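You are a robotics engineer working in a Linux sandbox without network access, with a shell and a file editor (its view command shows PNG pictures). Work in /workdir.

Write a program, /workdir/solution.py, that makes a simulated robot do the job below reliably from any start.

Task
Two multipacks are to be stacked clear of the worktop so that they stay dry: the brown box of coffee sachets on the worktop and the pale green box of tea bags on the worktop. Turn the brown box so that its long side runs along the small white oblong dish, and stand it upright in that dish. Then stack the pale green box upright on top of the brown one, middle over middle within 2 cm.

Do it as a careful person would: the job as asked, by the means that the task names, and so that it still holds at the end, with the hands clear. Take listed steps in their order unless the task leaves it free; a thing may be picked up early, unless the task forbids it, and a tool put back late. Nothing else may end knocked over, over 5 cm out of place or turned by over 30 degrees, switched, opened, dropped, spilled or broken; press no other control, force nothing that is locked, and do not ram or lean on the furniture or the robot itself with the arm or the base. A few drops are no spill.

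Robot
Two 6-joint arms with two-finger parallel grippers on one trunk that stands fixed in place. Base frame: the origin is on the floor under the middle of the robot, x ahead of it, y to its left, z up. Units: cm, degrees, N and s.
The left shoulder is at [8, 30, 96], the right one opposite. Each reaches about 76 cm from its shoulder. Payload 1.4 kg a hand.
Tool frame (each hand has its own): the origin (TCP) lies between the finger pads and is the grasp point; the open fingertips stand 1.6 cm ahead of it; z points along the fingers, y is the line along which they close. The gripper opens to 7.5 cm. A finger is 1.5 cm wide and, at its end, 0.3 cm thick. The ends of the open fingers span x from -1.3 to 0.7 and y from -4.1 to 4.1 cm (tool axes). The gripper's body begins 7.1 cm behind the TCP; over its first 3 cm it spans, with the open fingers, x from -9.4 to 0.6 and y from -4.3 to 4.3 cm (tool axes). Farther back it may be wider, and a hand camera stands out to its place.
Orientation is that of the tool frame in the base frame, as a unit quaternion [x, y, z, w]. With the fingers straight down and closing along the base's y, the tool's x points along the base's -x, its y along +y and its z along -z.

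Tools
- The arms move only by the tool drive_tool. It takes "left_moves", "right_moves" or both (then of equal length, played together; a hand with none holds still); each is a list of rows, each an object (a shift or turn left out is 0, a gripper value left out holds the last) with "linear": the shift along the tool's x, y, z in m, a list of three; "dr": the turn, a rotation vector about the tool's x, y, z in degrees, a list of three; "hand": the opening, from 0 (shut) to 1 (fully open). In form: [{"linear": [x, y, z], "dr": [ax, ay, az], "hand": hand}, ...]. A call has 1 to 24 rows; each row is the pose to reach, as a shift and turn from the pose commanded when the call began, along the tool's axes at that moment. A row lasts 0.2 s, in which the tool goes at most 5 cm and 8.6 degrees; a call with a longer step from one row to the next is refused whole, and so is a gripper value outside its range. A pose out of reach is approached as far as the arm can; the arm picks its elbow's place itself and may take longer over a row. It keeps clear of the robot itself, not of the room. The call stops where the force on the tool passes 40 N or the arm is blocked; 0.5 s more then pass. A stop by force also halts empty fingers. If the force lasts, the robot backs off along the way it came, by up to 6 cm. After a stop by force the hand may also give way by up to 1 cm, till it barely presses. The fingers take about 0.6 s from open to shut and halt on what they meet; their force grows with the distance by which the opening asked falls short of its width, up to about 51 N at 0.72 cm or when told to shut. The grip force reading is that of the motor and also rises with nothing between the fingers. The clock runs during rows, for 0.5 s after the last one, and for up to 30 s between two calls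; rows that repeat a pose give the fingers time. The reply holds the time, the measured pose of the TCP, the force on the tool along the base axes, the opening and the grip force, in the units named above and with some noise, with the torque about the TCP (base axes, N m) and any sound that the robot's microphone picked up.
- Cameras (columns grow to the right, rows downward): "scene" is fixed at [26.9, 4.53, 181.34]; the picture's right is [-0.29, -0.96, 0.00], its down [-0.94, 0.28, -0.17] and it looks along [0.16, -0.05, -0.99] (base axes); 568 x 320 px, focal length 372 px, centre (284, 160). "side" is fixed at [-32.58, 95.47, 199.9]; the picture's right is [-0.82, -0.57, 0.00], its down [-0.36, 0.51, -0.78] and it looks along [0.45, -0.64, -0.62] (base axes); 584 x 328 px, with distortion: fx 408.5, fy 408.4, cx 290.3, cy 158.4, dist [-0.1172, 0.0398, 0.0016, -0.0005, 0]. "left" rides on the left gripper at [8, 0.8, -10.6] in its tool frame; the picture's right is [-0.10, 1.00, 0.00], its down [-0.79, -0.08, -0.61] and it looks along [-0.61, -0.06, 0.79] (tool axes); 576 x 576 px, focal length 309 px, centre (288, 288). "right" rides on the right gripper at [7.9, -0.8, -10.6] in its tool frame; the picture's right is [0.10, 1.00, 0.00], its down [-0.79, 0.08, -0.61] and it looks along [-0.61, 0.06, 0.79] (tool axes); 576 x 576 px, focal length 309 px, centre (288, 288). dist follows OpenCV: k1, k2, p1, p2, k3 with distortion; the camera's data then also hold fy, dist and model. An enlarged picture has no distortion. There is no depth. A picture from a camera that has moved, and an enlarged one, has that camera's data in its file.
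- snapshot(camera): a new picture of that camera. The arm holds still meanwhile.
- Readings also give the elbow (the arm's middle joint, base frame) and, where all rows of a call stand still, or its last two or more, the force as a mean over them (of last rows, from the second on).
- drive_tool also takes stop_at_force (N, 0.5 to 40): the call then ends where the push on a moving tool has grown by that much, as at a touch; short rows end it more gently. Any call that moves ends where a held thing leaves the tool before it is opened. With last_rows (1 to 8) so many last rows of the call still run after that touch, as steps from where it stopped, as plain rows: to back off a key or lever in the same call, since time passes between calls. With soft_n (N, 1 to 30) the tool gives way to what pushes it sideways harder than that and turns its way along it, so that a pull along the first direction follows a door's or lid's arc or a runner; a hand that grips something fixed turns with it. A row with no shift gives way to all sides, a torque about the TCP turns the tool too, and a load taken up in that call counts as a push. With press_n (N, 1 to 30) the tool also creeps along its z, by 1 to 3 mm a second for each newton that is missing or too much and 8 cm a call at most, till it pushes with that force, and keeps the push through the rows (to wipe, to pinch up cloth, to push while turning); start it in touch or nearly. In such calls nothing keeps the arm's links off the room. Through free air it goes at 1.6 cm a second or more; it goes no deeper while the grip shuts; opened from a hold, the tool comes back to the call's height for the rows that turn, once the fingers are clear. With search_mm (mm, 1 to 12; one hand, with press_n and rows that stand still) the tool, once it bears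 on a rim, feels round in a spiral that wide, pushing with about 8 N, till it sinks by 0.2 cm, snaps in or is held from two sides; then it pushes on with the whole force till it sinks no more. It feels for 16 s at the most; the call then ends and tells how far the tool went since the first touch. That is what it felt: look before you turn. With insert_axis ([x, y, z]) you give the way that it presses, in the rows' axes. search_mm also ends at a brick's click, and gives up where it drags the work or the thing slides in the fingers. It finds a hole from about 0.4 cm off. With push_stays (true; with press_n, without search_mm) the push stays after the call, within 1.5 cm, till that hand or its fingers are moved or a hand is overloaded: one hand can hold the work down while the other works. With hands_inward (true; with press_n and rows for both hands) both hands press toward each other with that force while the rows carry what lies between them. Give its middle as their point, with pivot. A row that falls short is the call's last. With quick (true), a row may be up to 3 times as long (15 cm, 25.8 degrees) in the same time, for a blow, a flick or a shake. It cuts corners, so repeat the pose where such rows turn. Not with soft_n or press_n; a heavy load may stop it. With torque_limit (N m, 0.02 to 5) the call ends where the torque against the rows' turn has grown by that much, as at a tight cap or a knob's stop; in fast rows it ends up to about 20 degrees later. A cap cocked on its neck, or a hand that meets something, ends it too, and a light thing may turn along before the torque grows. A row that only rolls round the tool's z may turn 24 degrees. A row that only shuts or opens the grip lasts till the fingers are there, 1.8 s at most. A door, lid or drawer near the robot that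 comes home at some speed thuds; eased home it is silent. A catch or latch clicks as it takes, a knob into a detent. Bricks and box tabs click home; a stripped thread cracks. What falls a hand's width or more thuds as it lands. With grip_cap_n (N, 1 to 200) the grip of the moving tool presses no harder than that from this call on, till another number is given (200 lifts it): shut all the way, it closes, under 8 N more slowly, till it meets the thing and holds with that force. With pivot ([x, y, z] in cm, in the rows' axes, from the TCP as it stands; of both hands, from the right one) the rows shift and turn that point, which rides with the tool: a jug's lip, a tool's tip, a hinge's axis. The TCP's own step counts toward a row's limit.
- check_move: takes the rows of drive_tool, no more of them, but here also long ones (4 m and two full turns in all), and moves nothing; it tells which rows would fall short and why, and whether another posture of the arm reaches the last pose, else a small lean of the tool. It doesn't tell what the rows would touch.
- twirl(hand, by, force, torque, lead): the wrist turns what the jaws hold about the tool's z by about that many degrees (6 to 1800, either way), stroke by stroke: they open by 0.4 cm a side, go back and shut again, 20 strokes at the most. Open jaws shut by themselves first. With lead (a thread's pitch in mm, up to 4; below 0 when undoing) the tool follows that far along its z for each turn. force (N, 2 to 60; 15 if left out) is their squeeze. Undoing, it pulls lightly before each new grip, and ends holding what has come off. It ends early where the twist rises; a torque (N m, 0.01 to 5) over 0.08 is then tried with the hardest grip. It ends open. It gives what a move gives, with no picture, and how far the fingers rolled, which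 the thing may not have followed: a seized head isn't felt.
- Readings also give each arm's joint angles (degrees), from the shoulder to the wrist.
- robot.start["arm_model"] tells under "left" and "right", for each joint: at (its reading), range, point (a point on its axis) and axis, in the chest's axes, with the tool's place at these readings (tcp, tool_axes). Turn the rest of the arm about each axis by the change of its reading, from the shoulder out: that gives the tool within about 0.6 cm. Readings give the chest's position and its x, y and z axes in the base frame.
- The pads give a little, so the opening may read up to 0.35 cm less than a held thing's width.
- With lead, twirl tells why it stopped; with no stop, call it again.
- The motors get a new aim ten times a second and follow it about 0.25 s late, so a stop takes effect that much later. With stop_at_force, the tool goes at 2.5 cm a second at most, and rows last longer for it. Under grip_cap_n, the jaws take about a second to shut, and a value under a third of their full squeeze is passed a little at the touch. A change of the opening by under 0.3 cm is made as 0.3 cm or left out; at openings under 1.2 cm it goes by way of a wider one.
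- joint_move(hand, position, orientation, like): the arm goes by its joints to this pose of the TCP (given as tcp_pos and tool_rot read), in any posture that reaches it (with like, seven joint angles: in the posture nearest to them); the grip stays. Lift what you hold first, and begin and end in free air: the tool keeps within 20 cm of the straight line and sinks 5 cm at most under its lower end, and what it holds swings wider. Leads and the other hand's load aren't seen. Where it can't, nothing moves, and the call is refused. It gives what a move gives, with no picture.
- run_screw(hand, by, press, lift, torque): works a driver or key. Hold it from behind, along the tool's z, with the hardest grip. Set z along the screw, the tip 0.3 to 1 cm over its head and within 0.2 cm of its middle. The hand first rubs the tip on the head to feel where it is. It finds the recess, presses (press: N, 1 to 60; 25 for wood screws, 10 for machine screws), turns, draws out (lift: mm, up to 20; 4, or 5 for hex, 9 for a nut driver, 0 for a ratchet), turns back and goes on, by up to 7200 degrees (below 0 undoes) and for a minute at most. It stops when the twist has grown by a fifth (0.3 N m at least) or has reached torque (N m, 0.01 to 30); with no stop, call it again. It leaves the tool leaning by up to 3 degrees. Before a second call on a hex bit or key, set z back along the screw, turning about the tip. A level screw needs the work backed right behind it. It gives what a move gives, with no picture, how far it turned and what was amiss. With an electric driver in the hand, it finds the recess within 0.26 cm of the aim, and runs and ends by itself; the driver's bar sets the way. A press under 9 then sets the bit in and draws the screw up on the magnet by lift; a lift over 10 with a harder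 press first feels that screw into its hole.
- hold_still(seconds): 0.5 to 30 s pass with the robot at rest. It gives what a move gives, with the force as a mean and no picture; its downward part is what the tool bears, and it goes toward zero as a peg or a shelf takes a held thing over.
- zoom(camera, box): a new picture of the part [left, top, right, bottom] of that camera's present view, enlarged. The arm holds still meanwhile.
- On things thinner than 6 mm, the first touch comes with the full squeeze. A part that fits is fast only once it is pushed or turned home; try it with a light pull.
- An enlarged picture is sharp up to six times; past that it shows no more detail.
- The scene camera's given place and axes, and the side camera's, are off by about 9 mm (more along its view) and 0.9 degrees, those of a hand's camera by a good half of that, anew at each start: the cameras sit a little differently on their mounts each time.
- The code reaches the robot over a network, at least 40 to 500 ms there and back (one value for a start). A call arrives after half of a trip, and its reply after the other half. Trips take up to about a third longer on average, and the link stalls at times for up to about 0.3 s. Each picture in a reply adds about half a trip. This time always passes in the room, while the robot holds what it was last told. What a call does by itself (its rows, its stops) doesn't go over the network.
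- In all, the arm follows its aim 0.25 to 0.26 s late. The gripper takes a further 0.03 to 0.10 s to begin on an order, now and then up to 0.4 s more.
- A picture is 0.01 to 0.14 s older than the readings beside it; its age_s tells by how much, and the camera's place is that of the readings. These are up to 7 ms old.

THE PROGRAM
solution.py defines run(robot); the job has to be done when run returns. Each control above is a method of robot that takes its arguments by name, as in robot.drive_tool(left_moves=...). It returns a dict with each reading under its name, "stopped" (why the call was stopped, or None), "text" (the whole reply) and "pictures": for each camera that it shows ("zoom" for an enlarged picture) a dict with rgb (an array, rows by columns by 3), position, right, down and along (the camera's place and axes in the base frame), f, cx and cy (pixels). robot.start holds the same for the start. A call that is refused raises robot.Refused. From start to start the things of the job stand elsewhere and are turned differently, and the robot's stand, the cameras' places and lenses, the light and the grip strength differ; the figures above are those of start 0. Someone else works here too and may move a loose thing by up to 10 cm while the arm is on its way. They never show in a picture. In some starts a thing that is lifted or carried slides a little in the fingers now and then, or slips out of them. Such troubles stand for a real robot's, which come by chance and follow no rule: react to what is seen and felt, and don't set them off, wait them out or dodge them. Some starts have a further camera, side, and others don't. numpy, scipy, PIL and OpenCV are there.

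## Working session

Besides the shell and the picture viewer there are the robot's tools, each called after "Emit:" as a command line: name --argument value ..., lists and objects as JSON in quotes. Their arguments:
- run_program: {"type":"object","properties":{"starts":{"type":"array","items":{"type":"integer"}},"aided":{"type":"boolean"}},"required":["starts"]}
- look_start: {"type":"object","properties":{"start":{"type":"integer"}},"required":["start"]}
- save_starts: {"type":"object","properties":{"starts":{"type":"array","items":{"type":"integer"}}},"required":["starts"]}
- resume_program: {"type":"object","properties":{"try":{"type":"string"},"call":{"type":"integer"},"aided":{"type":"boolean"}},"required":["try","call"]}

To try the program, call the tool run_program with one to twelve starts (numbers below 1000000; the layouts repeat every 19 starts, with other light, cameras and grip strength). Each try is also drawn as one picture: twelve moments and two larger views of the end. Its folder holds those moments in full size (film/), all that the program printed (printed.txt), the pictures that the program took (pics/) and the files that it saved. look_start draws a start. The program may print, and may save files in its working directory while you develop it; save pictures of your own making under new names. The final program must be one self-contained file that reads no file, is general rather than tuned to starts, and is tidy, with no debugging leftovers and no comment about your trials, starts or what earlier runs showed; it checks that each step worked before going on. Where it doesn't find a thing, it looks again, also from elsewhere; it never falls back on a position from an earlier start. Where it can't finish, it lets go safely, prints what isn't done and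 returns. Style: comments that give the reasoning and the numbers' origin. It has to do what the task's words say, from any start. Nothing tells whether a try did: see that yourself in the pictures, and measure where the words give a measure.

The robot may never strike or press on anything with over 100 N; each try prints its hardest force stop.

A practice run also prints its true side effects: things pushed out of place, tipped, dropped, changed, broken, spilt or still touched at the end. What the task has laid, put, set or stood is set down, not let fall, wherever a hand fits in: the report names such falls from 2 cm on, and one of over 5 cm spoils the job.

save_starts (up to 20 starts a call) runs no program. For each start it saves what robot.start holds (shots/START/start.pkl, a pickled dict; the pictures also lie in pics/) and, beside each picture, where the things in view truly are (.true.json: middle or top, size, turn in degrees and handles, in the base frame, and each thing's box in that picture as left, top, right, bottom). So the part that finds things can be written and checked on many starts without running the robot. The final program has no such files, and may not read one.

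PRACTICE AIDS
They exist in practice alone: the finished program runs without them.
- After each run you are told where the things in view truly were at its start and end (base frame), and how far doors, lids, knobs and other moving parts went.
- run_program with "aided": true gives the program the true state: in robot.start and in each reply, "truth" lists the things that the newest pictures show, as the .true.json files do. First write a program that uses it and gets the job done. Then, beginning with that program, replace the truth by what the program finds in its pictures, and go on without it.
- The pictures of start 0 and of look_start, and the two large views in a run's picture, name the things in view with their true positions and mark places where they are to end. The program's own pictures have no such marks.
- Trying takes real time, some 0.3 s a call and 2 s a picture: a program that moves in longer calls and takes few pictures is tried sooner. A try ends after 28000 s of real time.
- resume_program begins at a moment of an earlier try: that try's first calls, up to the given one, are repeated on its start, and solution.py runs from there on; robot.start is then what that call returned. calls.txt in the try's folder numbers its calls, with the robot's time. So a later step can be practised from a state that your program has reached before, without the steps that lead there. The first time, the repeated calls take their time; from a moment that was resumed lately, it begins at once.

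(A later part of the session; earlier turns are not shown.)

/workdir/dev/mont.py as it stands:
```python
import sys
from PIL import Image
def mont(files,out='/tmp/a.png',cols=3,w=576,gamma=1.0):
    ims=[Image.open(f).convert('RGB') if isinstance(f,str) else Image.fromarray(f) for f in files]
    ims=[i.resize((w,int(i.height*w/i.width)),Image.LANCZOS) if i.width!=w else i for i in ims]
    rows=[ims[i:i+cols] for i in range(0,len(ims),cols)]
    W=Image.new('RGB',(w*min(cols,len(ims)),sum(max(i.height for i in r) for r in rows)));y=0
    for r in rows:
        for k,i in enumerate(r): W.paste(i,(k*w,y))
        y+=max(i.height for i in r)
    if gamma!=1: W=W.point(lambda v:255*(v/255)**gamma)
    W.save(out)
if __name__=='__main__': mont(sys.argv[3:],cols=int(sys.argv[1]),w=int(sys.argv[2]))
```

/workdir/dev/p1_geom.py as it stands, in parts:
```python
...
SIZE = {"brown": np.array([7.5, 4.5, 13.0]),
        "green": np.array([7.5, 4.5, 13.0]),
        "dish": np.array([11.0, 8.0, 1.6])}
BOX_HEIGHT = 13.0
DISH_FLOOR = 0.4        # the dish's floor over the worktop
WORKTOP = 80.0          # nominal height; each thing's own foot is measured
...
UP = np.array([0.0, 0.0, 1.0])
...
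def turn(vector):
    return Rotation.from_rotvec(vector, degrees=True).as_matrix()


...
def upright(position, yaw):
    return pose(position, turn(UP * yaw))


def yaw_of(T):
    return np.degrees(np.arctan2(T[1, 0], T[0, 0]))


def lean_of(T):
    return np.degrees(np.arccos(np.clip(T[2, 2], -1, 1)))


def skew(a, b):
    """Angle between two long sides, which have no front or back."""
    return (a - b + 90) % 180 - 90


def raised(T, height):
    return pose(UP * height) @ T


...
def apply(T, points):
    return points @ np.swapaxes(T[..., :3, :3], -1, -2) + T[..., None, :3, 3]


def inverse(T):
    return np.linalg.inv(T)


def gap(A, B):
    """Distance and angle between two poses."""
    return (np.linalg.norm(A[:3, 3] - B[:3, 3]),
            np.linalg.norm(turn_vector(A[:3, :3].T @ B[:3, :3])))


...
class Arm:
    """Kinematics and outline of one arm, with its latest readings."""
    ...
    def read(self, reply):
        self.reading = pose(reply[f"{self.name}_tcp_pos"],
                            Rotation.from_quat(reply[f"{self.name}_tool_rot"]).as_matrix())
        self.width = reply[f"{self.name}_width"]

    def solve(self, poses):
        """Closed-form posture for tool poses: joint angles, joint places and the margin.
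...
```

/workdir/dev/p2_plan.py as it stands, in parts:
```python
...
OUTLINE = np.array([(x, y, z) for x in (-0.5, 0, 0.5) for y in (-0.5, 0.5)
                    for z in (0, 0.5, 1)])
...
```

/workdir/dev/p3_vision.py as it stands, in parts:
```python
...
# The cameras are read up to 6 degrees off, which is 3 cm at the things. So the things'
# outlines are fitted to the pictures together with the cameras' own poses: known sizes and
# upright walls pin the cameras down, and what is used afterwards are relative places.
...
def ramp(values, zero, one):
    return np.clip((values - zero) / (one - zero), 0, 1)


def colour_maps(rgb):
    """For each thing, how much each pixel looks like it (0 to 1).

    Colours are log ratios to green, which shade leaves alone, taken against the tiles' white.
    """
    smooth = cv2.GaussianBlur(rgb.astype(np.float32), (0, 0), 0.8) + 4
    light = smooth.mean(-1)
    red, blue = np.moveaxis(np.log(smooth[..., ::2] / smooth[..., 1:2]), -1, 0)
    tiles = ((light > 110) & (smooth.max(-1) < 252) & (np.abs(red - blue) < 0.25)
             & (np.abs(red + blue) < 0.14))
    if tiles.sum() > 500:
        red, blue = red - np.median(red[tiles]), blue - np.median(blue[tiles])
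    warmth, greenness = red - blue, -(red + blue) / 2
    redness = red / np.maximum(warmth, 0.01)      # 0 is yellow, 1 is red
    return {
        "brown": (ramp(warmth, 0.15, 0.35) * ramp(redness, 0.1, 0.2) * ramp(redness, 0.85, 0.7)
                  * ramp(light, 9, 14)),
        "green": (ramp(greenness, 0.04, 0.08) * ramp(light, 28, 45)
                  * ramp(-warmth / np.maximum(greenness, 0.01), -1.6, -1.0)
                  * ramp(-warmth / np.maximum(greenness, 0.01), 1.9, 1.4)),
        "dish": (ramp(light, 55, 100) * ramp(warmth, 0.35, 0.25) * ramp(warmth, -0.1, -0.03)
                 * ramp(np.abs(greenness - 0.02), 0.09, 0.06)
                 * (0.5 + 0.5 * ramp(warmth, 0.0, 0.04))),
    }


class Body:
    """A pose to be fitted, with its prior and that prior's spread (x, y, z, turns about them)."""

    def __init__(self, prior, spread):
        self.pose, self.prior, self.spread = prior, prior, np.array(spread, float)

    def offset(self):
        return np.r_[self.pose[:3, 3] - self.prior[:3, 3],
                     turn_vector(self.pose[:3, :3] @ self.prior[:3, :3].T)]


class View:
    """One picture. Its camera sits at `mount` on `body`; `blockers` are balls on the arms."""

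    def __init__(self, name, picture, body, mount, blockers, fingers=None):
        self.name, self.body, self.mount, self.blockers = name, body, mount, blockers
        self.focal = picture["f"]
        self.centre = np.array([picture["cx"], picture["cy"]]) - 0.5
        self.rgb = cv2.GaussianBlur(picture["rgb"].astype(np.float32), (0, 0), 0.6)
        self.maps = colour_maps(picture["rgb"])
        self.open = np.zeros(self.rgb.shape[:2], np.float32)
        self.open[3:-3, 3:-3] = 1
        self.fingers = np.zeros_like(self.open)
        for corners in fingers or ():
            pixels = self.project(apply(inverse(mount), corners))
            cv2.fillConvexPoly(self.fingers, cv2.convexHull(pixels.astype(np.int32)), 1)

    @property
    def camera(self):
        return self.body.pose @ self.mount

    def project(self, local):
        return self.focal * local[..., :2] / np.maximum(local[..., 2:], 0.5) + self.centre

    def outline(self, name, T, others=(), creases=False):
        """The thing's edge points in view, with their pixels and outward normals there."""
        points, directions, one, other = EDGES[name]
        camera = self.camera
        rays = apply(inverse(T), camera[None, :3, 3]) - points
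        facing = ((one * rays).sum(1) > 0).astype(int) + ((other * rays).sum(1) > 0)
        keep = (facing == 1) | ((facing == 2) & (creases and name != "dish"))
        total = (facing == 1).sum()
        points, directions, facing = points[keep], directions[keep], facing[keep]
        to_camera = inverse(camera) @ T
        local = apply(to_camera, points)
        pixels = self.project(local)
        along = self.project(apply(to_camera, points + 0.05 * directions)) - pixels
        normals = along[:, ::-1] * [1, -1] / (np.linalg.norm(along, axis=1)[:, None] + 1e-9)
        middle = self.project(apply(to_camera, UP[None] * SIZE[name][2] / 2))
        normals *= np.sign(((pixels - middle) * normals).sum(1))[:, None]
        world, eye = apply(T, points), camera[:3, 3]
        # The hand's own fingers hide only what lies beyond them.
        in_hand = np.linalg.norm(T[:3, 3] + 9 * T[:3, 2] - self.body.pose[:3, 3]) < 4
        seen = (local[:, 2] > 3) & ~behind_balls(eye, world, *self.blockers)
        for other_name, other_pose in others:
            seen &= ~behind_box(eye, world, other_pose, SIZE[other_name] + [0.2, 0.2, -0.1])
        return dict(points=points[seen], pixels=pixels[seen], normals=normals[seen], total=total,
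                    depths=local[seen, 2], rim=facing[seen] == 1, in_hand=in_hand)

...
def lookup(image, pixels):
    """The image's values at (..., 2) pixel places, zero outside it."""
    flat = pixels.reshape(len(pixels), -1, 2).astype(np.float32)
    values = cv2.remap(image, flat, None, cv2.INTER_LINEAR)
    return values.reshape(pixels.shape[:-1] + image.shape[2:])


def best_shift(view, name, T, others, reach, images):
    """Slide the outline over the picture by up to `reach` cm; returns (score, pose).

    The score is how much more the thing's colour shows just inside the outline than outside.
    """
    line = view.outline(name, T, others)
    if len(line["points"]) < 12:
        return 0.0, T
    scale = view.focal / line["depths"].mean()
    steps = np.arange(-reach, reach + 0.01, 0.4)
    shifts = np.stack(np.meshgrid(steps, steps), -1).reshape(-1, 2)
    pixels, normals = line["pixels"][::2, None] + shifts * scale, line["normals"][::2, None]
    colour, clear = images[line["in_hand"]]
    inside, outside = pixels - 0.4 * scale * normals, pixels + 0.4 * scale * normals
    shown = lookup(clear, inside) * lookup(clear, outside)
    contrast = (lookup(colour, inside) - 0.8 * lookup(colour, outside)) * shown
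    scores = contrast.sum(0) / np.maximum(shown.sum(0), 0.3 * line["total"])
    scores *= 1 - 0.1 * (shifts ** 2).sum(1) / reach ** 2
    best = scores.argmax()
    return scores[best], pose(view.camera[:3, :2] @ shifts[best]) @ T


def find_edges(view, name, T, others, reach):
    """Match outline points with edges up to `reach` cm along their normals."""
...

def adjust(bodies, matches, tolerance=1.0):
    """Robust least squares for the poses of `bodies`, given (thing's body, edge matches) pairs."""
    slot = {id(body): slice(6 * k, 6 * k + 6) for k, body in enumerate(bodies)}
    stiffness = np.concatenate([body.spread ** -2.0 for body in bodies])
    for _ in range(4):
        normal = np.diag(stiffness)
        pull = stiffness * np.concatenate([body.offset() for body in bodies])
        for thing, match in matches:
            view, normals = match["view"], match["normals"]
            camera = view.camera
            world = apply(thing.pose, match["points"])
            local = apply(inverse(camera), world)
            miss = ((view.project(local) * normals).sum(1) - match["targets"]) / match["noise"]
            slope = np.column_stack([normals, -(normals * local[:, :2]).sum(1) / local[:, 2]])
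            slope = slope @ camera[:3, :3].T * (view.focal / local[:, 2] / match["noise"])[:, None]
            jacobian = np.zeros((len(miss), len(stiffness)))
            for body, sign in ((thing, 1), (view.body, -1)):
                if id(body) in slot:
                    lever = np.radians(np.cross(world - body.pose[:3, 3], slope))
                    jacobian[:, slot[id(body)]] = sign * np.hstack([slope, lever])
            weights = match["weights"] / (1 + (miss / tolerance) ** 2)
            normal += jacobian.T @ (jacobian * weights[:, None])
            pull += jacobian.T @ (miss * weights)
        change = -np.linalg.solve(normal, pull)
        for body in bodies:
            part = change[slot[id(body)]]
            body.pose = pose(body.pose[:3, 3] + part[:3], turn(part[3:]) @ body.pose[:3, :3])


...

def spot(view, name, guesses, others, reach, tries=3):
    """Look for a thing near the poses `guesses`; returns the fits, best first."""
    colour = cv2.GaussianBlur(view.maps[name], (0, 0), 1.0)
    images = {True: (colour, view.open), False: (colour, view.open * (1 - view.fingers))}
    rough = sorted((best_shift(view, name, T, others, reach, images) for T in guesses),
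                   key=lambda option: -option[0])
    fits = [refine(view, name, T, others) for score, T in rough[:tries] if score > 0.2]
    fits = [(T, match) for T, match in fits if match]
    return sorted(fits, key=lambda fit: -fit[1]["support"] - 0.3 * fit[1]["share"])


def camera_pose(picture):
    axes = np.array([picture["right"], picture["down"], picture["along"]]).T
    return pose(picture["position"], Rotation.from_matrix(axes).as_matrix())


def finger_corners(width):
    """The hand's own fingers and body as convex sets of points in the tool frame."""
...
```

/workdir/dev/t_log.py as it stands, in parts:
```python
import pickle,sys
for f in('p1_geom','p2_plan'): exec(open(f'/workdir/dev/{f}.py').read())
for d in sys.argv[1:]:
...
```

View /tmp/a.png

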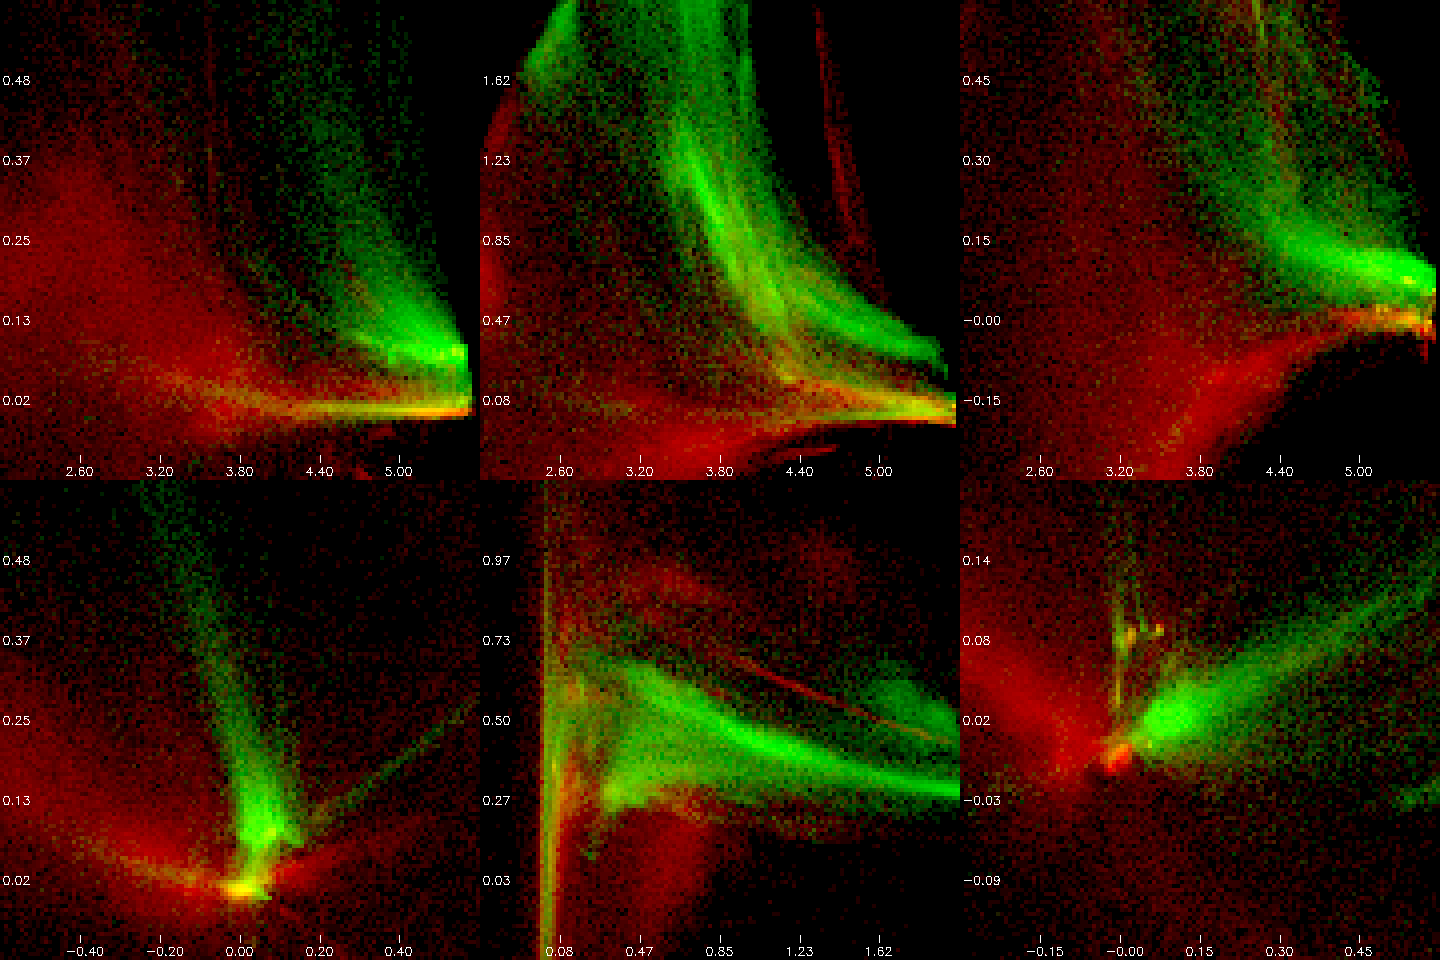

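```bash
cd /workdir/dev; cp p3_vision.py old_p3.txt; cp p4_eyes.py old_p4.txt; python3 - <<'EOF'
s=open('p3_vision.py').read()
a=s.index('    return {\n        "brown"'); b=s.index('class View:')
s=s[:a]+'''    return {
        "brown": (ramp(warmth, 0.15, 0.27) * ramp(warmth * light, 11, 20)
                  * ramp(redness, 0.13, 0.23) * ramp(redness, 0.82, 0.7)),
        # Pale green, or the deep green of its print; its mirror image is dull and neither.
        "green": (ramp(greenness, 0.035, 0.07) * ramp(abs(warmth + greenness / 2 - 0.1), 0.22, 0.13)
                  * np.maximum(ramp(light, 55, 80), ramp(greenness * light, 10, 15))),
        "dish": (ramp(light, 50, 85) * ramp(warmth * light, 45, 32) * ramp(warmth, -0.08, -0.02)
                 * ramp(abs(greenness - warmth / 5), 0.075, 0.05)
                 * (0.5 + 0.5 * ramp(warmth, 0.0, 0.04))),
    }


class Link:
    """A frame to be fitted, which carries a camera or a thing at `mount`.

    It is expected at a pose on its parent; `spread` tells how far off that may be, along and
    about its own axes.
    """

    def __init__(self, expected, spread, mount=np.eye(4), parent=None):
        self.expected, self.spread = expected, np.array(spread, float)
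        self.mount, self.parent = mount, parent
        self.change = np.zeros(6)

    @property
    def frame(self):
        frame = self.expected @ pose(self.change[:3], turn(self.change[3:]))
        return self.parent.frame @ frame if self.parent else frame

    @property
    def pose(self):
        return self.frame @ self.mount

    def chain(self):
        return [self, *self.parent.chain()] if self.parent else [self]


'''+s[b:]
s=s.replace('''    """One picture. Its camera sits at `mount` on `body`; `blockers` are balls on the arms."""

    def __init__(self, name, picture, body, mount, blockers, fingers=None):
        self.name, self.body, self.mount, self.blockers = name, body, mount, blockers
''','''    """One picture, its camera's link, and balls on the arms that block its sight."""

    def __init__(self, name, picture, link, blockers, fingers=()):
        self.name, self.link, self.blockers = name, link, blockers
''').replace('''for corners in fingers or ():
            pixels = self.project(apply(inverse(mount), corners))''','''for corners in fingers:
            pixels = self.project(apply(inverse(link.mount), corners))''').replace('''    @property
    def camera(self):
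        return self.body.pose @ self.mount

''','').replace('self.camera','self.link.pose').replace('view.camera','view.link.pose').replace('self.body.pose','self.link.frame')
a=s.index('def adjust('); b=s.index('def spot(')
s=s[:a]+'''def adjust(links, matches, tolerance=1.0):
    """Robust least squares for `links`, given pairs of a thing's link and its edge matches."""
    slot = {link: slice(6 * k, 6 * k + 6) for k, link in enumerate(links)}
    stiffness = np.concatenate([link.spread ** -2.0 for link in links])
    for _ in range(4):
        normal = np.diag(stiffness)
        pull = stiffness * np.concatenate([link.change for link in links])
        for thing, match in matches:
            view, normals = match["view"], match["normals"]
            camera = view.link.pose
            world = apply(thing.pose, match["points"])
            local = apply(inverse(camera), world)
            miss = ((view.project(local) * normals).sum(1) - match["targets"]) / match["noise"]
            slope = np.column_stack([normals, -(normals * local[:, :2]).sum(1) / local[:, 2]])
            slope = slope @ camera[:3, :3].T * (view.focal / local[:, 2] / match["noise"])[:, None]
            jacobian = np.zeros((len(miss), len(stiffness)))
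            for chain, sign in ((thing.chain(), 1), (view.link.chain(), -1)):
                for link in filter(slot.__contains__, chain):
                    frame = link.frame
                    lever = np.radians(np.cross(world - frame[:3, 3], slope))
                    jacobian[:, slot[link]] += sign * np.hstack([slope @ frame[:3, :3],
                                                                 lever @ frame[:3, :3]])
            weights = match["weights"] / (1 + (miss / tolerance) ** 2)
            normal += jacobian.T @ (jacobian * weights[:, None])
            pull += jacobian.T @ (miss * weights)
        step = np.linalg.solve(normal, pull)
        for link in links:
            link.change = link.change - step[slot[link]]


def refine(view, name, T, others):
    """Fit one thing to one picture from a rough pose; returns (pose, edge matches)."""
    link = Link(T, (1, 1, 1, 3, 3, 5))
    for reach, tolerance in ((1.0, 4), (0.7, 2.5), (0.5, 1.5), (0.3, 1)):
        match = find_edges(view, name, link.pose, others, reach)
        if match:
            adjust([link], [(link, match)], tolerance)
    return link.pose, find_edges(view, name, link.pose, others, 0.3)


'''+s[b:]
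open('p3_vision.py','w').write(s)
EOF
cat > p4_eyes.py <<'EOF'


# How far a pose may be off: cm along, then degrees about its x, y and z.
FIRM = (0.15, 0.15, 0.1, 0.2, 0.2, 1)     # standing where it has been seen well
FRESH = (1.5, 1.5, 0.3, 0.2, 0.2, 8)      # standing, newly found
LOOSE = (1, 1, 0.7, 6, 6, 5)              # just let go of: it may lean
GRIPPED = (0.8, 0.3, 0.8, 0.8, 7, 0.8)    # tool axes: it can slide only in the pads' plane


def trusted(match, support=0.6):
    return match is not None and match["support"] >= support and match["share"] >= 0.18


class Fit:
    """The things' and the cameras' poses that best explain a set of pictures."""

    def __init__(self, views, links, reach):
        self.links = links
        for view in views:
            view.link.change = np.zeros(6)
        unknowns = [*links.values(), *(view.link for view in views)]
        # Each thing is first looked for in each picture alone, then all are fitted together.
        rough = [(link, match) for name, link in links.items() for view in views
                 for _, match in spot(view, name, [link.pose], self.others(name), reach)
                 if trusted(match)]
        for tolerance in (20, 6, 2, 1):
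            adjust(unknowns, rough, tolerance)
        for near in (0.5, 0.3, 0.3):
            self.matches = {name: list(filter(None, (
                find_edges(view, name, link.pose, self.others(name), near) for view in views)))
                for name, link in links.items()}
            adjust(unknowns, [(links[name], match) for name in links
                              for match in self.matches[name] if trusted(match, 0.45)])
        self.things = {name: link.pose for name, link in links.items()}
        self.frames = {view.name: view.link.frame for view in views}

    def others(self, name):
        return [(other, link.pose) for other, link in self.links.items() if other != name]

    def total(self, name, key):
        return sum(match[key] for match in self.matches.get(name, ()))

    def evidence(self):
        """Outline that is borne out by the pictures, less 0.6 of what should show and doesn't."""
        return sum(1.6 * self.total(name, "share") - 0.6 * self.total(name, "shown")
                   for name in self.links)

    def doubts(self, name):
        return name not in self.links or self.total(name, "share") < 0.68 * self.total(name, "shown")

    def witnesses(self, name):
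        return {match["view"].name for match in self.matches.get(name, ()) if trusted(match)}


class Eyes:
    """Keeps the poses of the things, and the cameras' errors, up to date."""

    def __init__(self, robot, arms):
        self.robot, self.arms = robot, arms
        self.things, self.spreads = {}, {}
        self.held = None                # (name, arm, the box's pose in the tool frame)
        self.spots = []                 # where things have stood
        self.scene = camera_pose(robot.start["pictures"]["scene"])
        self.calibrated = set()         # cameras that have had two things in view at once

    def hand_view(self, arm):
        picture = self.robot.snapshot(camera=arm.name)["pictures"][arm.name]
        # A hand's error is mostly fixed in its tool frame: once measured, it changes by only
        # some millimetres and a degree or so with posture and load.
        spread = np.repeat((0.4, 1.2) if arm.name in self.calibrated else (0.7, 3), 3)
        link = Link(arm.tool, spread, inverse(arm.reading) @ camera_pose(picture))
        other = next(a for a in self.arms if a is not arm)
        centres, radii = other.balls(other.tool)
        return View(arm.name, picture, link, (centres[0], radii), finger_corners(arm.width))

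    def scene_view(self):
        """The fixed camera's picture, enlarged round the things once they are known."""
        whole = self.robot.start["pictures"]["scene"]
        box = full = np.tile(whole["rgb"].shape[1::-1], 2) * [0, 0, 1, 1]
        if len(self.things) == len(SIZE):
            corners = np.concatenate([T[:3, 3] + OUTLINE * [24, 24, 18] for T in self.things.values()])
            local = apply(inverse(self.scene), corners)
            pixels = whole["f"] * local[:, :2] / local[:, 2:] + [whole["cx"], whole["cy"]]
            box = np.clip([*pixels.min(0), *pixels.max(0)], 0, np.tile(full[2:], 2))
        if min(box[2:] - box[:2]) < 40:
            box = full
        picture = self.robot.zoom(camera="scene", box=[int(v) for v in box])["pictures"]["zoom"]
        link = Link(self.scene, np.full(6, 0.15 if "scene" in self.calibrated else 0.6))
        balls = [arm.balls(arm.tool) for arm in self.arms]
        blockers = np.concatenate([c[0] for c, _ in balls]), np.concatenate([r for _, r in balls])
        return View("scene", picture, link, blockers)

    def standing(self, name, T):
        """The nearest pose in which the thing stands upright on what is under it."""
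        level = WORKTOP
        if name != "dish":
            level = np.clip(T[2, 3], WORKTOP, WORKTOP + 0.6)       # the hob lies 0.6 cm proud
            for under, height in (("dish", DISH_FLOOR), ("brown", BOX_HEIGHT)):
                if under != name and under in self.things:
                    top = raised(self.things[under], height)
                    if gap(top, T)[0] < 3.5:
                        level = top[2, 3]
        return upright([*T[:2, 3], level], yaw_of(T))

    def links(self, views, things, spreads):
        links = {}
        for name, T in things.items():
            if self.held and name == self.held[0]:
                _, arm, grip = self.held
                links[name] = Link(np.eye(4), GRIPPED, grip, views[self.arms.index(arm)].link)
            else:
                links[name] = Link(T if spreads[name] == LOOSE else self.standing(name, T),
                                   spreads[name])
        return links

    def search(self, views, name, others):
        """The likeliest poses of an upright thing anywhere on the worktop in reach."""
        places = np.array([(x, y, WORKTOP) for x in range(24, 85, 6) for y in range(-42, 43, 6)])
        found = []
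        for view in views:
            # Only places with some of the right colour about them are worth an outline.
            coarse = cv2.blur(view.maps[name] * (1 - view.fingers), (25, 25))
            local = apply(inverse(view.link.pose), places + UP * SIZE[name][2] / 2)
            likely = (local[:, 2] > 8) & (lookup(coarse, view.project(local)) > 0.08)
            guesses = [upright(place, yaw) for place in places[likely] for yaw in range(0, 180, 20)]
            found += [(match["support"] ** 2 * match["share"], upright([*T[:2, 3], WORKTOP], yaw_of(T)))
                      for T, match in spot(view, name, guesses, others, 3.6, tries=8)
                      if trusted(match) and match["share"] > 0.3 and lean_of(T) < 12]
        distinct = []
        for _, T in sorted(found, key=lambda option: -option[0]):
            if not any(gap(T, U)[0] < 1.5 and abs(skew(yaw_of(T), yaw_of(U))) < 8 for U in distinct):
                distinct.append(T)
        return distinct[:5]

    def look(self, scene=True):
        """Take pictures and fit everything in them; returns the fit."""
        views = [self.hand_view(arm) for arm in self.arms] + ([self.scene_view()] if scene else [])
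        reach = 2.0 if all(view.name in self.calibrated for view in views) else 4.4
        best = Fit(views, self.links(views, self.things, self.spreads), reach)
        for name in ("green", "brown", "dish"):
            if best.doubts(name) and not (self.held and name == self.held[0]):
                # Someone may have moved it: it is taken to be elsewhere if that fits clearly better.
                needed = best.evidence() + 0.35
                things, spreads = dict(best.things), {**self.spreads, name: FRESH}
                for T in self.search(views, name, best.others(name)):
                    fit = Fit(views, self.links(views, {**things, name: T}, spreads), 4.4)
                    if fit.evidence() > needed and fit.witnesses(name):
                        best, needed, self.spreads = fit, fit.evidence(), spreads
        self.adopt(best)
        return best

    def adopt(self, fit):
        self.things.update(fit.things)
        self.scene = fit.frames.get("scene", self.scene)
        for arm in self.arms:
            arm.error = inverse(arm.reading) @ fit.frames[arm.name]
        for camera in fit.frames:
            if sum(camera in fit.witnesses(name) for name in fit.things) >= 2:
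                self.calibrated.add(camera)
        if self.held:
            name, arm, _ = self.held
            self.held = name, arm, inverse(arm.tool) @ self.things[name]
        for name, T in fit.things.items():
            if self.spreads[name] == FRESH and fit.total(name, "share") > 1.1:
                self.spreads[name] = FIRM
                self.spots.append(T[:2, 3])

    def take(self, name, arm):
        """Note that the jaws have shut on a box: they square it up and bring it to their middle."""
        grip = inverse(arm.tool) @ self.things[name]
        across = np.array([0, np.sign(grip[1, 1]), 0])
        up = grip[:3, 2] * [1, 0, 1] / np.hypot(grip[0, 2], grip[2, 2])
        axes = np.column_stack([np.cross(across, up), across, up])
        self.held = name, arm, pose(grip[:3, 3] * [1, 0, 1], axes)

    def let_go(self):
        name, arm, grip = self.held
        self.things[name], self.spreads[name], self.held = arm.tool @ grip, LOOSE, None
EOF
cat > vis.py <<'EOF'
import pickle,sys,time,os
for f in('p1_geom','p2_plan','p3_vision','p4_eyes'): exec(compile(open(f'/workdir/dev/{f}.py').read(),f,'exec'))
from mont import mont
np.set_printoptions(precision=1,suppress=True,linewidth=200)
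_vi=View.__init__
def _init(s,name,picture,*a,**k): _vi(s,name,picture,*a,**k); s.raw=picture['rgb']; s.__class__.last[name]=s
View.__init__=_init; View.last={}
COL={'brown':(255,0,255),'green':(255,0,0),'dish':(0,120,255)}
def draw(v,fit,k=1):
    im=cv2.resize(v.raw,None,fx=k,fy=k,interpolation=cv2.INTER_CUBIC); im=(255*(im/255)**.75).astype(np.uint8)
    keep=v.link; v.link=Link(fit.frames[v.name],FIRM,keep.mount); y=14
    for n,T in fit.things.items():
        l=v.outline(n,T,[(m,U) for m,U in fit.things.items() if m!=n],True)
        for p in l['pixels']: cv2.circle(im,tuple(int(np.clip(x,-9999,9999)) for x in np.round((p+.5)*k-.5)),1,COL[n],-1)
        for m in fit.matches[n]:
            if m['view'] is v: cv2.putText(im,'%s %.2f/%.2f'%(n,m['support'],m['shown']),(2,im.shape[0]-y),0,.55,(255,255,0),2); y+=18
    v.link=keep
    return im
EOF
cat > t_eyes.py <<'EOF'
from vis import *
class Fake:
    def __init__(s,st): s.start=st
    def snapshot(s,camera): return dict(pictures={camera:s.e['pics'][camera]})
    def zoom(s,camera,box): return dict(pictures={'zoom':s.e['pics'][camera]})
show=[int(x) for x in os.environ.get('SHOW','').split()]; errs=[]; ims=[]
for d in sys.argv[1:]:
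    st,log=pickle.load(open(f'/workdir/runs/{d}/log.pkl','rb'))
    arms=[Arm(n,st) for n in('left','right')]; rb=Fake(st); eyes=Eyes(rb,arms); last=None
    for i,e in enumerate(log):
        rb.e=e
        if e['held'] and not eyes.held: last=e['held'][1]; eyes.take(last,arms[e['held'][0]=='right'])
        if not e['held']:
            if eyes.held: eyes.let_go()
            elif last: eyes.spreads[last]=FRESH; last=None
        for a in arms: a.read(e['read'])
        t=time.time(); fit=eyes.look(scene='scene' in e['pics']); t=time.time()-t
        if i in show: ims+=[draw(View.last[c],fit) if c in fit.frames else np.zeros((9,9,3),np.uint8) for c in('left','right','scene')]
        er={k:apply(T,UP[None]*SIZE[k][2]/2)[0]-e['things'][k][:3,3]-UP*SIZE[k][2]/2 for k,T in eyes.things.items()}
        dy={k:skew(yaw_of(T),yaw_of(e['things'][k])) for k,T in eyes.things.items()}
        o=f"{d[9:]} {i:2d} {e['tag']:6s} {t:.1f}s "+' '.join((k[0]+':'+''.join(sorted(c[0] for c in fit.witnesses(k)))+'?'*int(fit.doubts(k))).ljust(5) for k in SIZE)
        if last:
            n=last; ref='dish' if n=='brown' else 'brown'
            if e['tag'] in('hover','low','down','left') and np.linalg.norm((e['things'][n]-e['things'][ref])[:2,3])<3:
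                r=er[n]-er[ref]; errs.append(r)
                if abs(r).max()>.45 or abs(dy[n]-dy[ref])>3: print(o,n,'rel',r,'yaw %.1f'%(dy[n]-dy[ref]),'lean %.1f/%d'%(lean_of(eyes.things[n]),e['tilt'][n]))
                continue
        if e['tag']=='survey' or '?' in o or np.ptp(list(er.values()),axis=0).max()>.8 or max(map(abs,dy.values()))>4: print(o,*[f"{k[0]}{v} {dy[k]:.0f}" for k,v in er.items()])
print('rms',np.sqrt((np.array(errs)**2).mean(0))*10,'max',np.abs(errs).max(0)*10)
if ims: mont(ims,cols=3,w=576)
EOF
time python3 t_eyes.py 004_start0 004_start7 005_start2 005_start5 005_start6
```

```text
0  0 survey 3.9s b:lrs g:lrs d:lrs g[-0.3 -0.1 -0.1] -0 b[-0.4 -0.1 -0.2] 0 d[-0.4 -0.1 -0.2] -0
0  1 pre    0.9s b:lrs g:r?  d:ls  g[-0.3  0.  -0.1] -0 b[-0.4 -0.1 -0.1] -0 d[-0.4 -0.1 -0.1] -0
0 14 low    0.1s b:l   g:lr  d:l   green rel [-0.1  0.5  0.2] yaw -0.1 lean 1.8/2
0 16 left   1.2s b:l?  g:lrs d:ls  green rel [ 0.  -0.2  0. ] yaw 4.1 lean 0.6/0
0 17 end    1.4s b:lr  g:lrs d:lrs g[-0.4 -0.3  0. ] -1 b[-0.4 -0.2 -0.4] -63 d[-0.5 -0.1 -0. ] -0
7  0 survey 3.5s b:lrs g:lrs d:lrs g[0.  0.4 0. ] 0 b[ 0.2  0.3 -0. ] 0 d[-0.   0.3 -0. ] 0
7 10 at     0.9s b:lr  g:l?  d:l   g[ 0.   0.4 -0. ] 0 b[ 0.2  0.2 -0. ] 1 d[-0.   0.2 -0. ] 0
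7 14 low    0.1s b:r   g:l   d:lr  brown rel [-0.   0.1 -1.2] yaw 0.1 lean 0.6/1
7 15 down   0.1s b:r?  g:l   d:lr  brown rel [-0.   0.2 -1.1] yaw 0.4 lean 1.0/1
7 25 end    1.4s b:lr? g:lrs d:lrs g[0.1 0.3 0. ] 1 b[ 0.1  0.2 -0. ] -0 d[-0.1  0.3  0. ] 0
2  0 survey 3.7s b:lrs g:lrs d:lrs g[ 0.6  0.4 -0.1] 1 b[ 0.6  0.5 -0.2] 1 d[ 0.5  0.4 -0. ] -0
2  2 at     0.4s b:?   g:lr  d:l   g[0.6 0.5 0. ] 0 b[ 0.6  0.6 -0.1] 0 d[0.5 0.2 0. ] -0
2 14 at     1.3s b:r   g:lr  d:r?  g[0.6 0.5 0. ] -1 b[ 0.5  0.4 -0. ] 1 d[0.4 0.4 0. ] 0
2 16 hover  1.1s b:r?  g:lrs d:rs  green rel [-0.1  0.1  0.3] yaw -4.3 lean 3.8/6
2 17 down   0.1s b:r   g:lr  d:r   green rel [-0.2 -0.2  0.2] yaw -3.5 lean 2.8/5
2 18 left   1.1s b:r?  g:lrs d:rs  green rel [-0.3 -0.4  0.5] yaw -1.5 lean 2.0/0
2 19 end    2.2s b:r?  g:lr? d:lrs g[0.4 1.7 0.8] -4 b[ 0.4  0.7 -0. ] -2 d[ 0.2  0.1 -0.1] 1
5  0 survey 3.6s b:lrs g:lr? d:lrs g[ 0.1  0.1 -0.1] 2 b[ 0.5 -0.  -0.2] -0 d[ 0.4 -0.  -0. ] 0
5  2 at     0.1s b:r   g:lr  d:r   g[ 0.1  0.1 -0.1] 4 b[ 0.4 -0.1 -0.2] -0 d[ 0.5 -0.  -0. ] 0
5  3 lift   0.1s b:r   g:l?  d:r   g[ 0.4 -0.1 -0.6] 1 b[ 0.4 -0.1 -0.2] -0 d[ 0.5  0.  -0. ] 0
5  4 hover  0.2s b:rs  g:lr? d:rs  g[ 0.5 -0.  -0.1] 2 b[ 0.5 -0.1 -0.2] -0 d[ 0.4 -0.1  0. ] 0
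5  6 left   1.1s b:rs  g:lr? d:rs  g[ 0.1 -0.3  0.4] 2 b[ 0.5 -0.1 -0.2] 0 d[ 0.4 -0.   0.1] 0
5  7 pre    1.1s b:lrs g:?   d:lrs g[0.3 0.1 0.3] 2 b[ 0.5 -0.1 -0.2] 1 d[ 0.4 -0.1  0. ] 0
5  8 at     0.1s b:r   g:r   d:lr  g[2.8 2.4 0.8] -4 b[ 0.5 -0.2 -0.2] 1 d[ 0.3 -0.1 -0.1] 1
5  9 lift   0.1s b:lr  g:r   d:lr  g[2.6 3.5 0.5] -17 b[ 0.8 -0.4 -0.2] 0 d[ 0.3 -0.1  0. ] 0
5 10 hover  0.3s b:lr  g:?   d:ls  g[2.6 3.5 0.5] -17 b[ 0.5 -0.5 -0.2] 0 d[ 0.3 -0.1 -0. ] 0
5 11 down   0.1s b:lr  g:    d:l   g[2.6 3.5 0.5] -17 b[ 0.4 -0.5 -0.2] 0 d[ 0.3 -0.1  0. ] 0
5 12 left   0.4s b:lrs g:?   d:lrs g[2.6 3.5 0.5] -17 b[ 0.3 -0.2  0. ] -0 d[ 0.3 -0.1 -0. ] 0
5 13 pre    1.6s b:lrs g:?   d:rs  g[2.6 3.5 0.5] -17 b[ 0.5 -0.1 -0.6] 0 d[ 0.3 -0.  -0.2] 0
5 14 at     1.1s b:lr  g:?   d:r?  g[2.6 3.5 0.5] -17 b[ 0.4 -0.1 -0.4] -0 d[ 0.3 -0.1 -0.1] 0
5 15 lift   0.7s b:lr  g:r   d:r   g[ 3.9  3.4 -1.2] 77 b[ 0.3 -0.2  0.1] -0 d[0.5 0.1 0.2] 1
5 17 down   0.1s b:lr  g:r   d:r   brown rel [ 0.1  0.1 -0.6] yaw -0.4 lean 3.2/3
5 18 left   1.0s b:lrs g:r?  d:lrs brown rel [ 0.2  0.1 -1. ] yaw 1.0 lean 0.2/0
5 19 pre    1.0s b:rs  g:lr? d:rs  g[-0.2 -0.2  0.5] 3 b[ 0.3  0.1 -0.3] 1 d[ 0.3  0.  -0. ] 0
5 22 hover  0.2s b:rs  g:ls? d:rs  green rel [-0.2 -0.1  0.6] yaw -1.5 lean 2.0/3
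5 25 end    1.5s b:lr? g:ls  d:lrs g[ 0.3 -0.  -0.3] 0 b[0.4 0.1 0.1] 1 d[0.2 0.  0. ] 0
6  0 survey 4.0s b:lrs g:lrs d:lr  g[0.1 0.6 0.1] 0 b[ 0.3  0.2 -0.6] -0 d[ 0.2  0.3 -0.4] -0
6  1 pre    1.2s b:lrs g:s?  d:l   g[-0.   0.6  0.1] 1 b[ 0.4  0.1 -0.6] -0 d[ 0.2  0.3 -0.1] 1
6  2 at     0.5s b:lr  g:r?  d:l   g[0.  0.7 0.1] 0 b[ 0.3  0.  -0.5] 0 d[ 0.2  0.4 -0.1] 1
6  3 lift   0.3s b:lr  g:?   d:l   g[0.  0.7 0.1] 1 b[ 0.3  0.  -0.2] 1 d[ 0.2  0.3 -0. ] 0
6  6 left   0.2s b:lr  g:rs  d:lr  brown rel [ 0.2 -0.1 -0.5] yaw -1.1 lean 3.3/0
6  7 pre    2.6s b:r?  g:ls  d:r?  g[ 0.1  0.5 -0. ] 1 b[ 0.5  1.5 -0.1] -12 d[-0.3  0.7  0.1] -1
6  8 at     0.1s b:r   g:l   d:r   g[ 0.1  0.5 -0. ] 0 b[ 1.3  2.  -0.2] -10 d[-0.3  0.7  0. ] -1
6  9 lift   0.1s b:r   g:lr  d:r   g[-0.3  0.8 -0.5] 1 b[ 1.8  2.5 -0.3] -7 d[-0.2  0.7  0. ] -1
6 10 hover  1.3s b:r?  g:ls? d:r   green rel [-1.3 -2.2  0.6] yaw 3.8 lean 0.5/0
6 11 down   0.1s b:r   g:lr  d:r   green rel [-0.5 -0.8  0.9] yaw -2.7 lean 1.3/0
6 12 left   3.9s b:rs  g:lrs d:s?  green rel [0.  0.  0.5] yaw -1.2 lean 0.5/0
rms [2.6 4.4 4.5] max [12.8 22.  11.7]
real	1m4.754s
user	1m4.402s
sys	0m0.448s
```

```bash
cd /workdir/dev; SHOW="6 7 8" python3 t_eyes.py 005_start5 >/dev/null
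```

```text
(no output)
```

View /tmp/a.png

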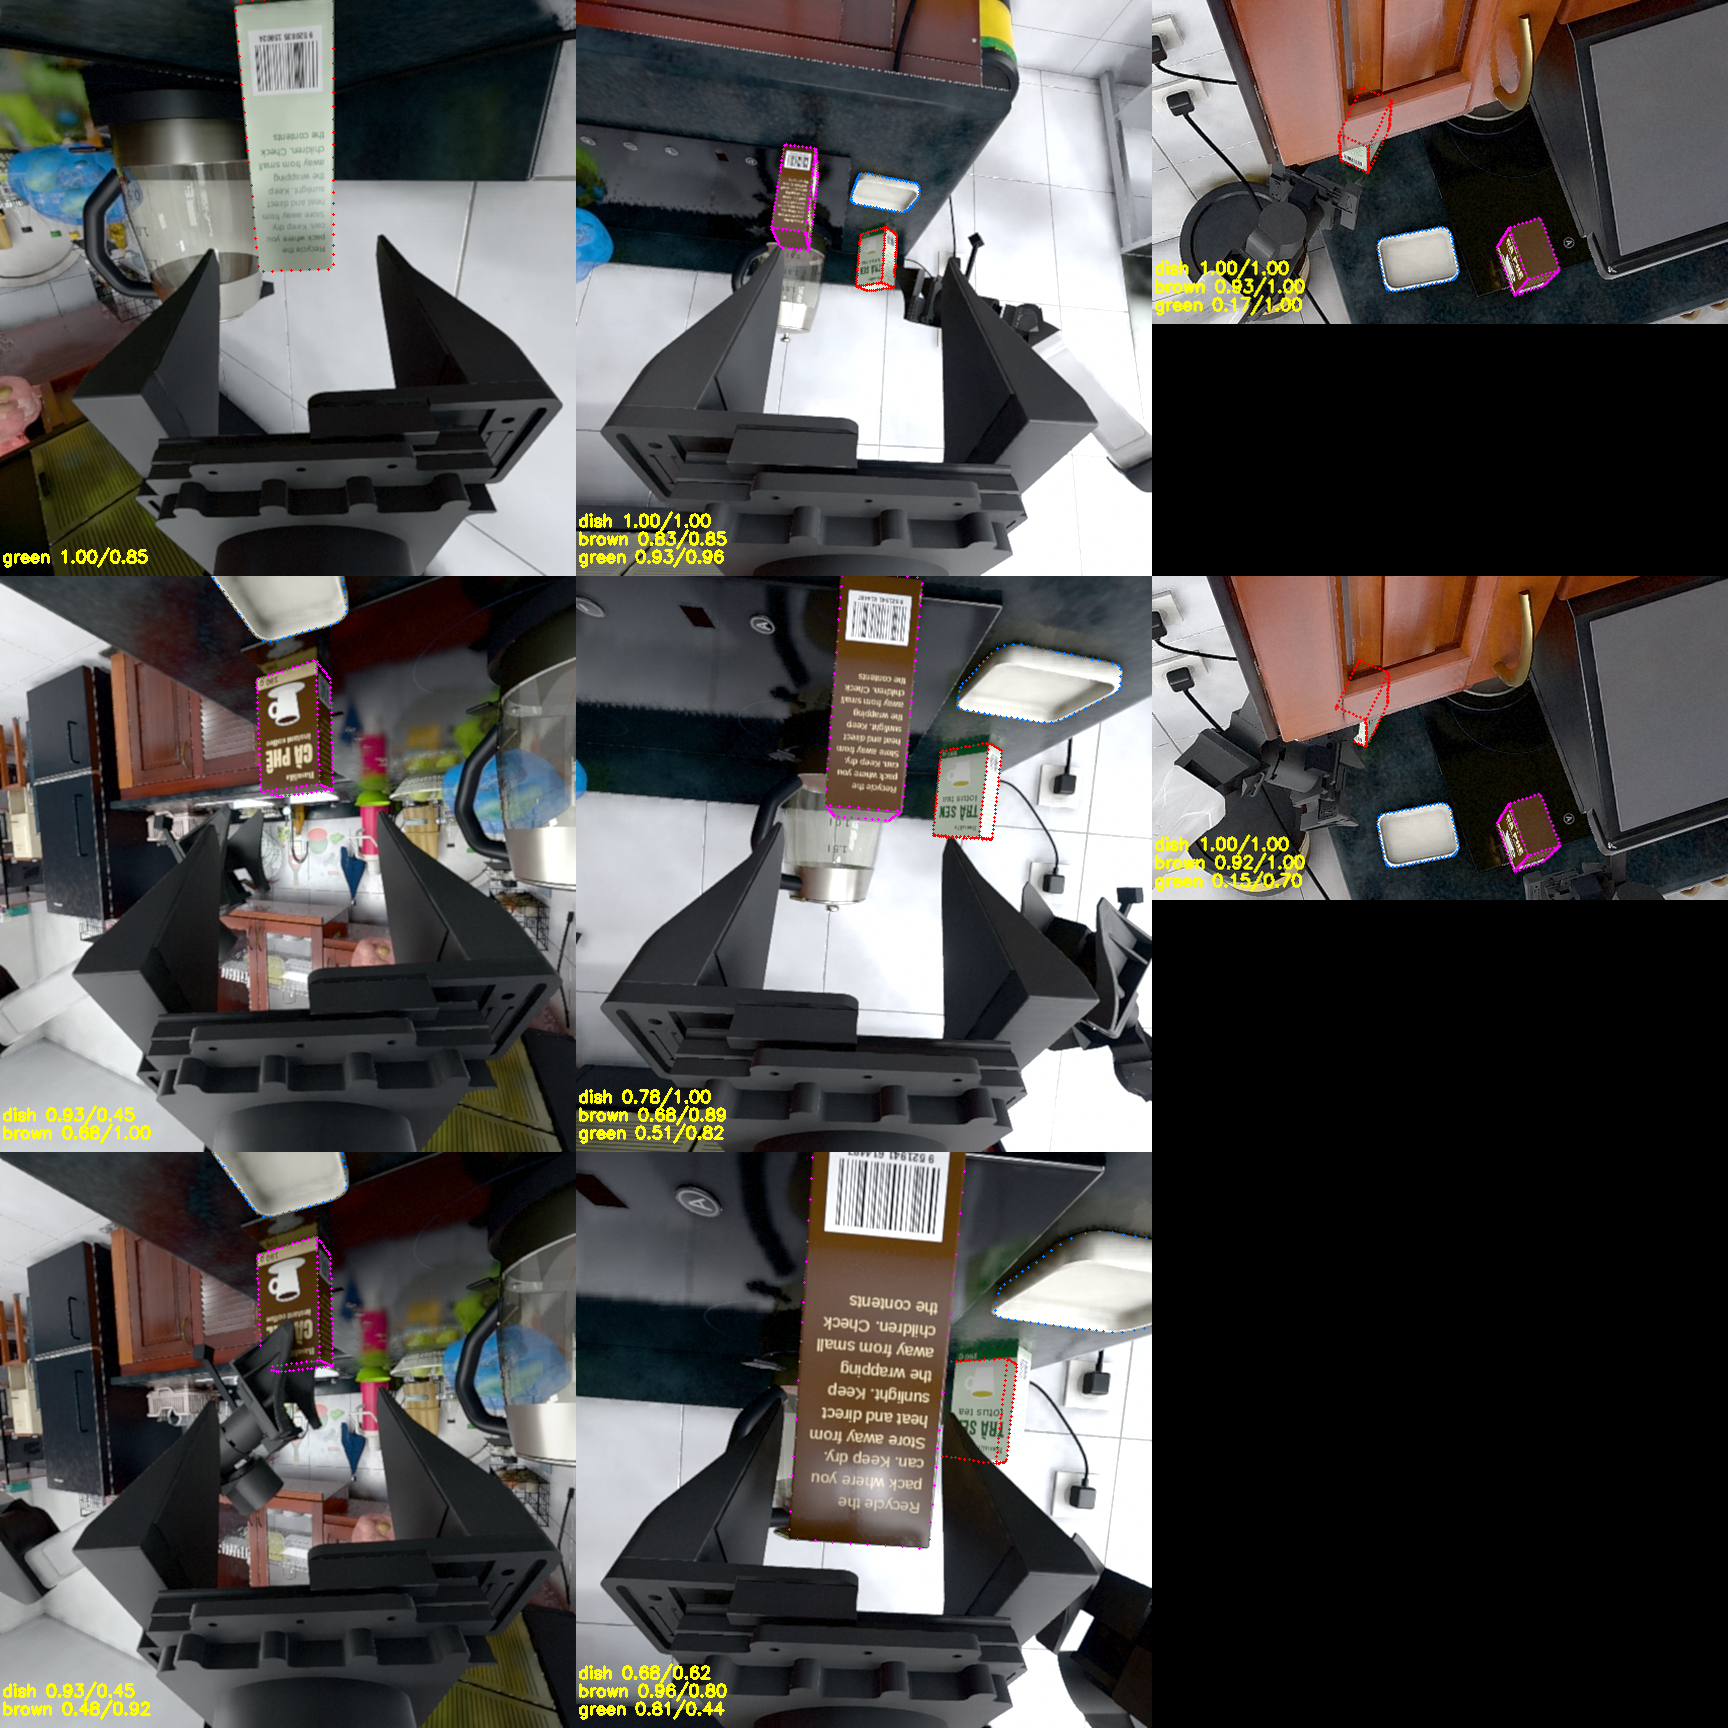

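```bash
cd /workdir/dev; SHOW="17" python3 t_eyes.py 004_start0 >/dev/null; cp /tmp/a.png /tmp/b1.png; SHOW="7" python3 t_eyes.py 005_start6 >/dev/null; cp /tmp/a.png /tmp/b2.png;  SHOW="19" python3 t_eyes.py 005_start2 >/dev/null; cp /tmp/a.png /tmp/b3.png; python3 mont.py 1 1728 /tmp/b1.png /tmp/b2.png /tmp/b3.png
```

```text
(no output)
```

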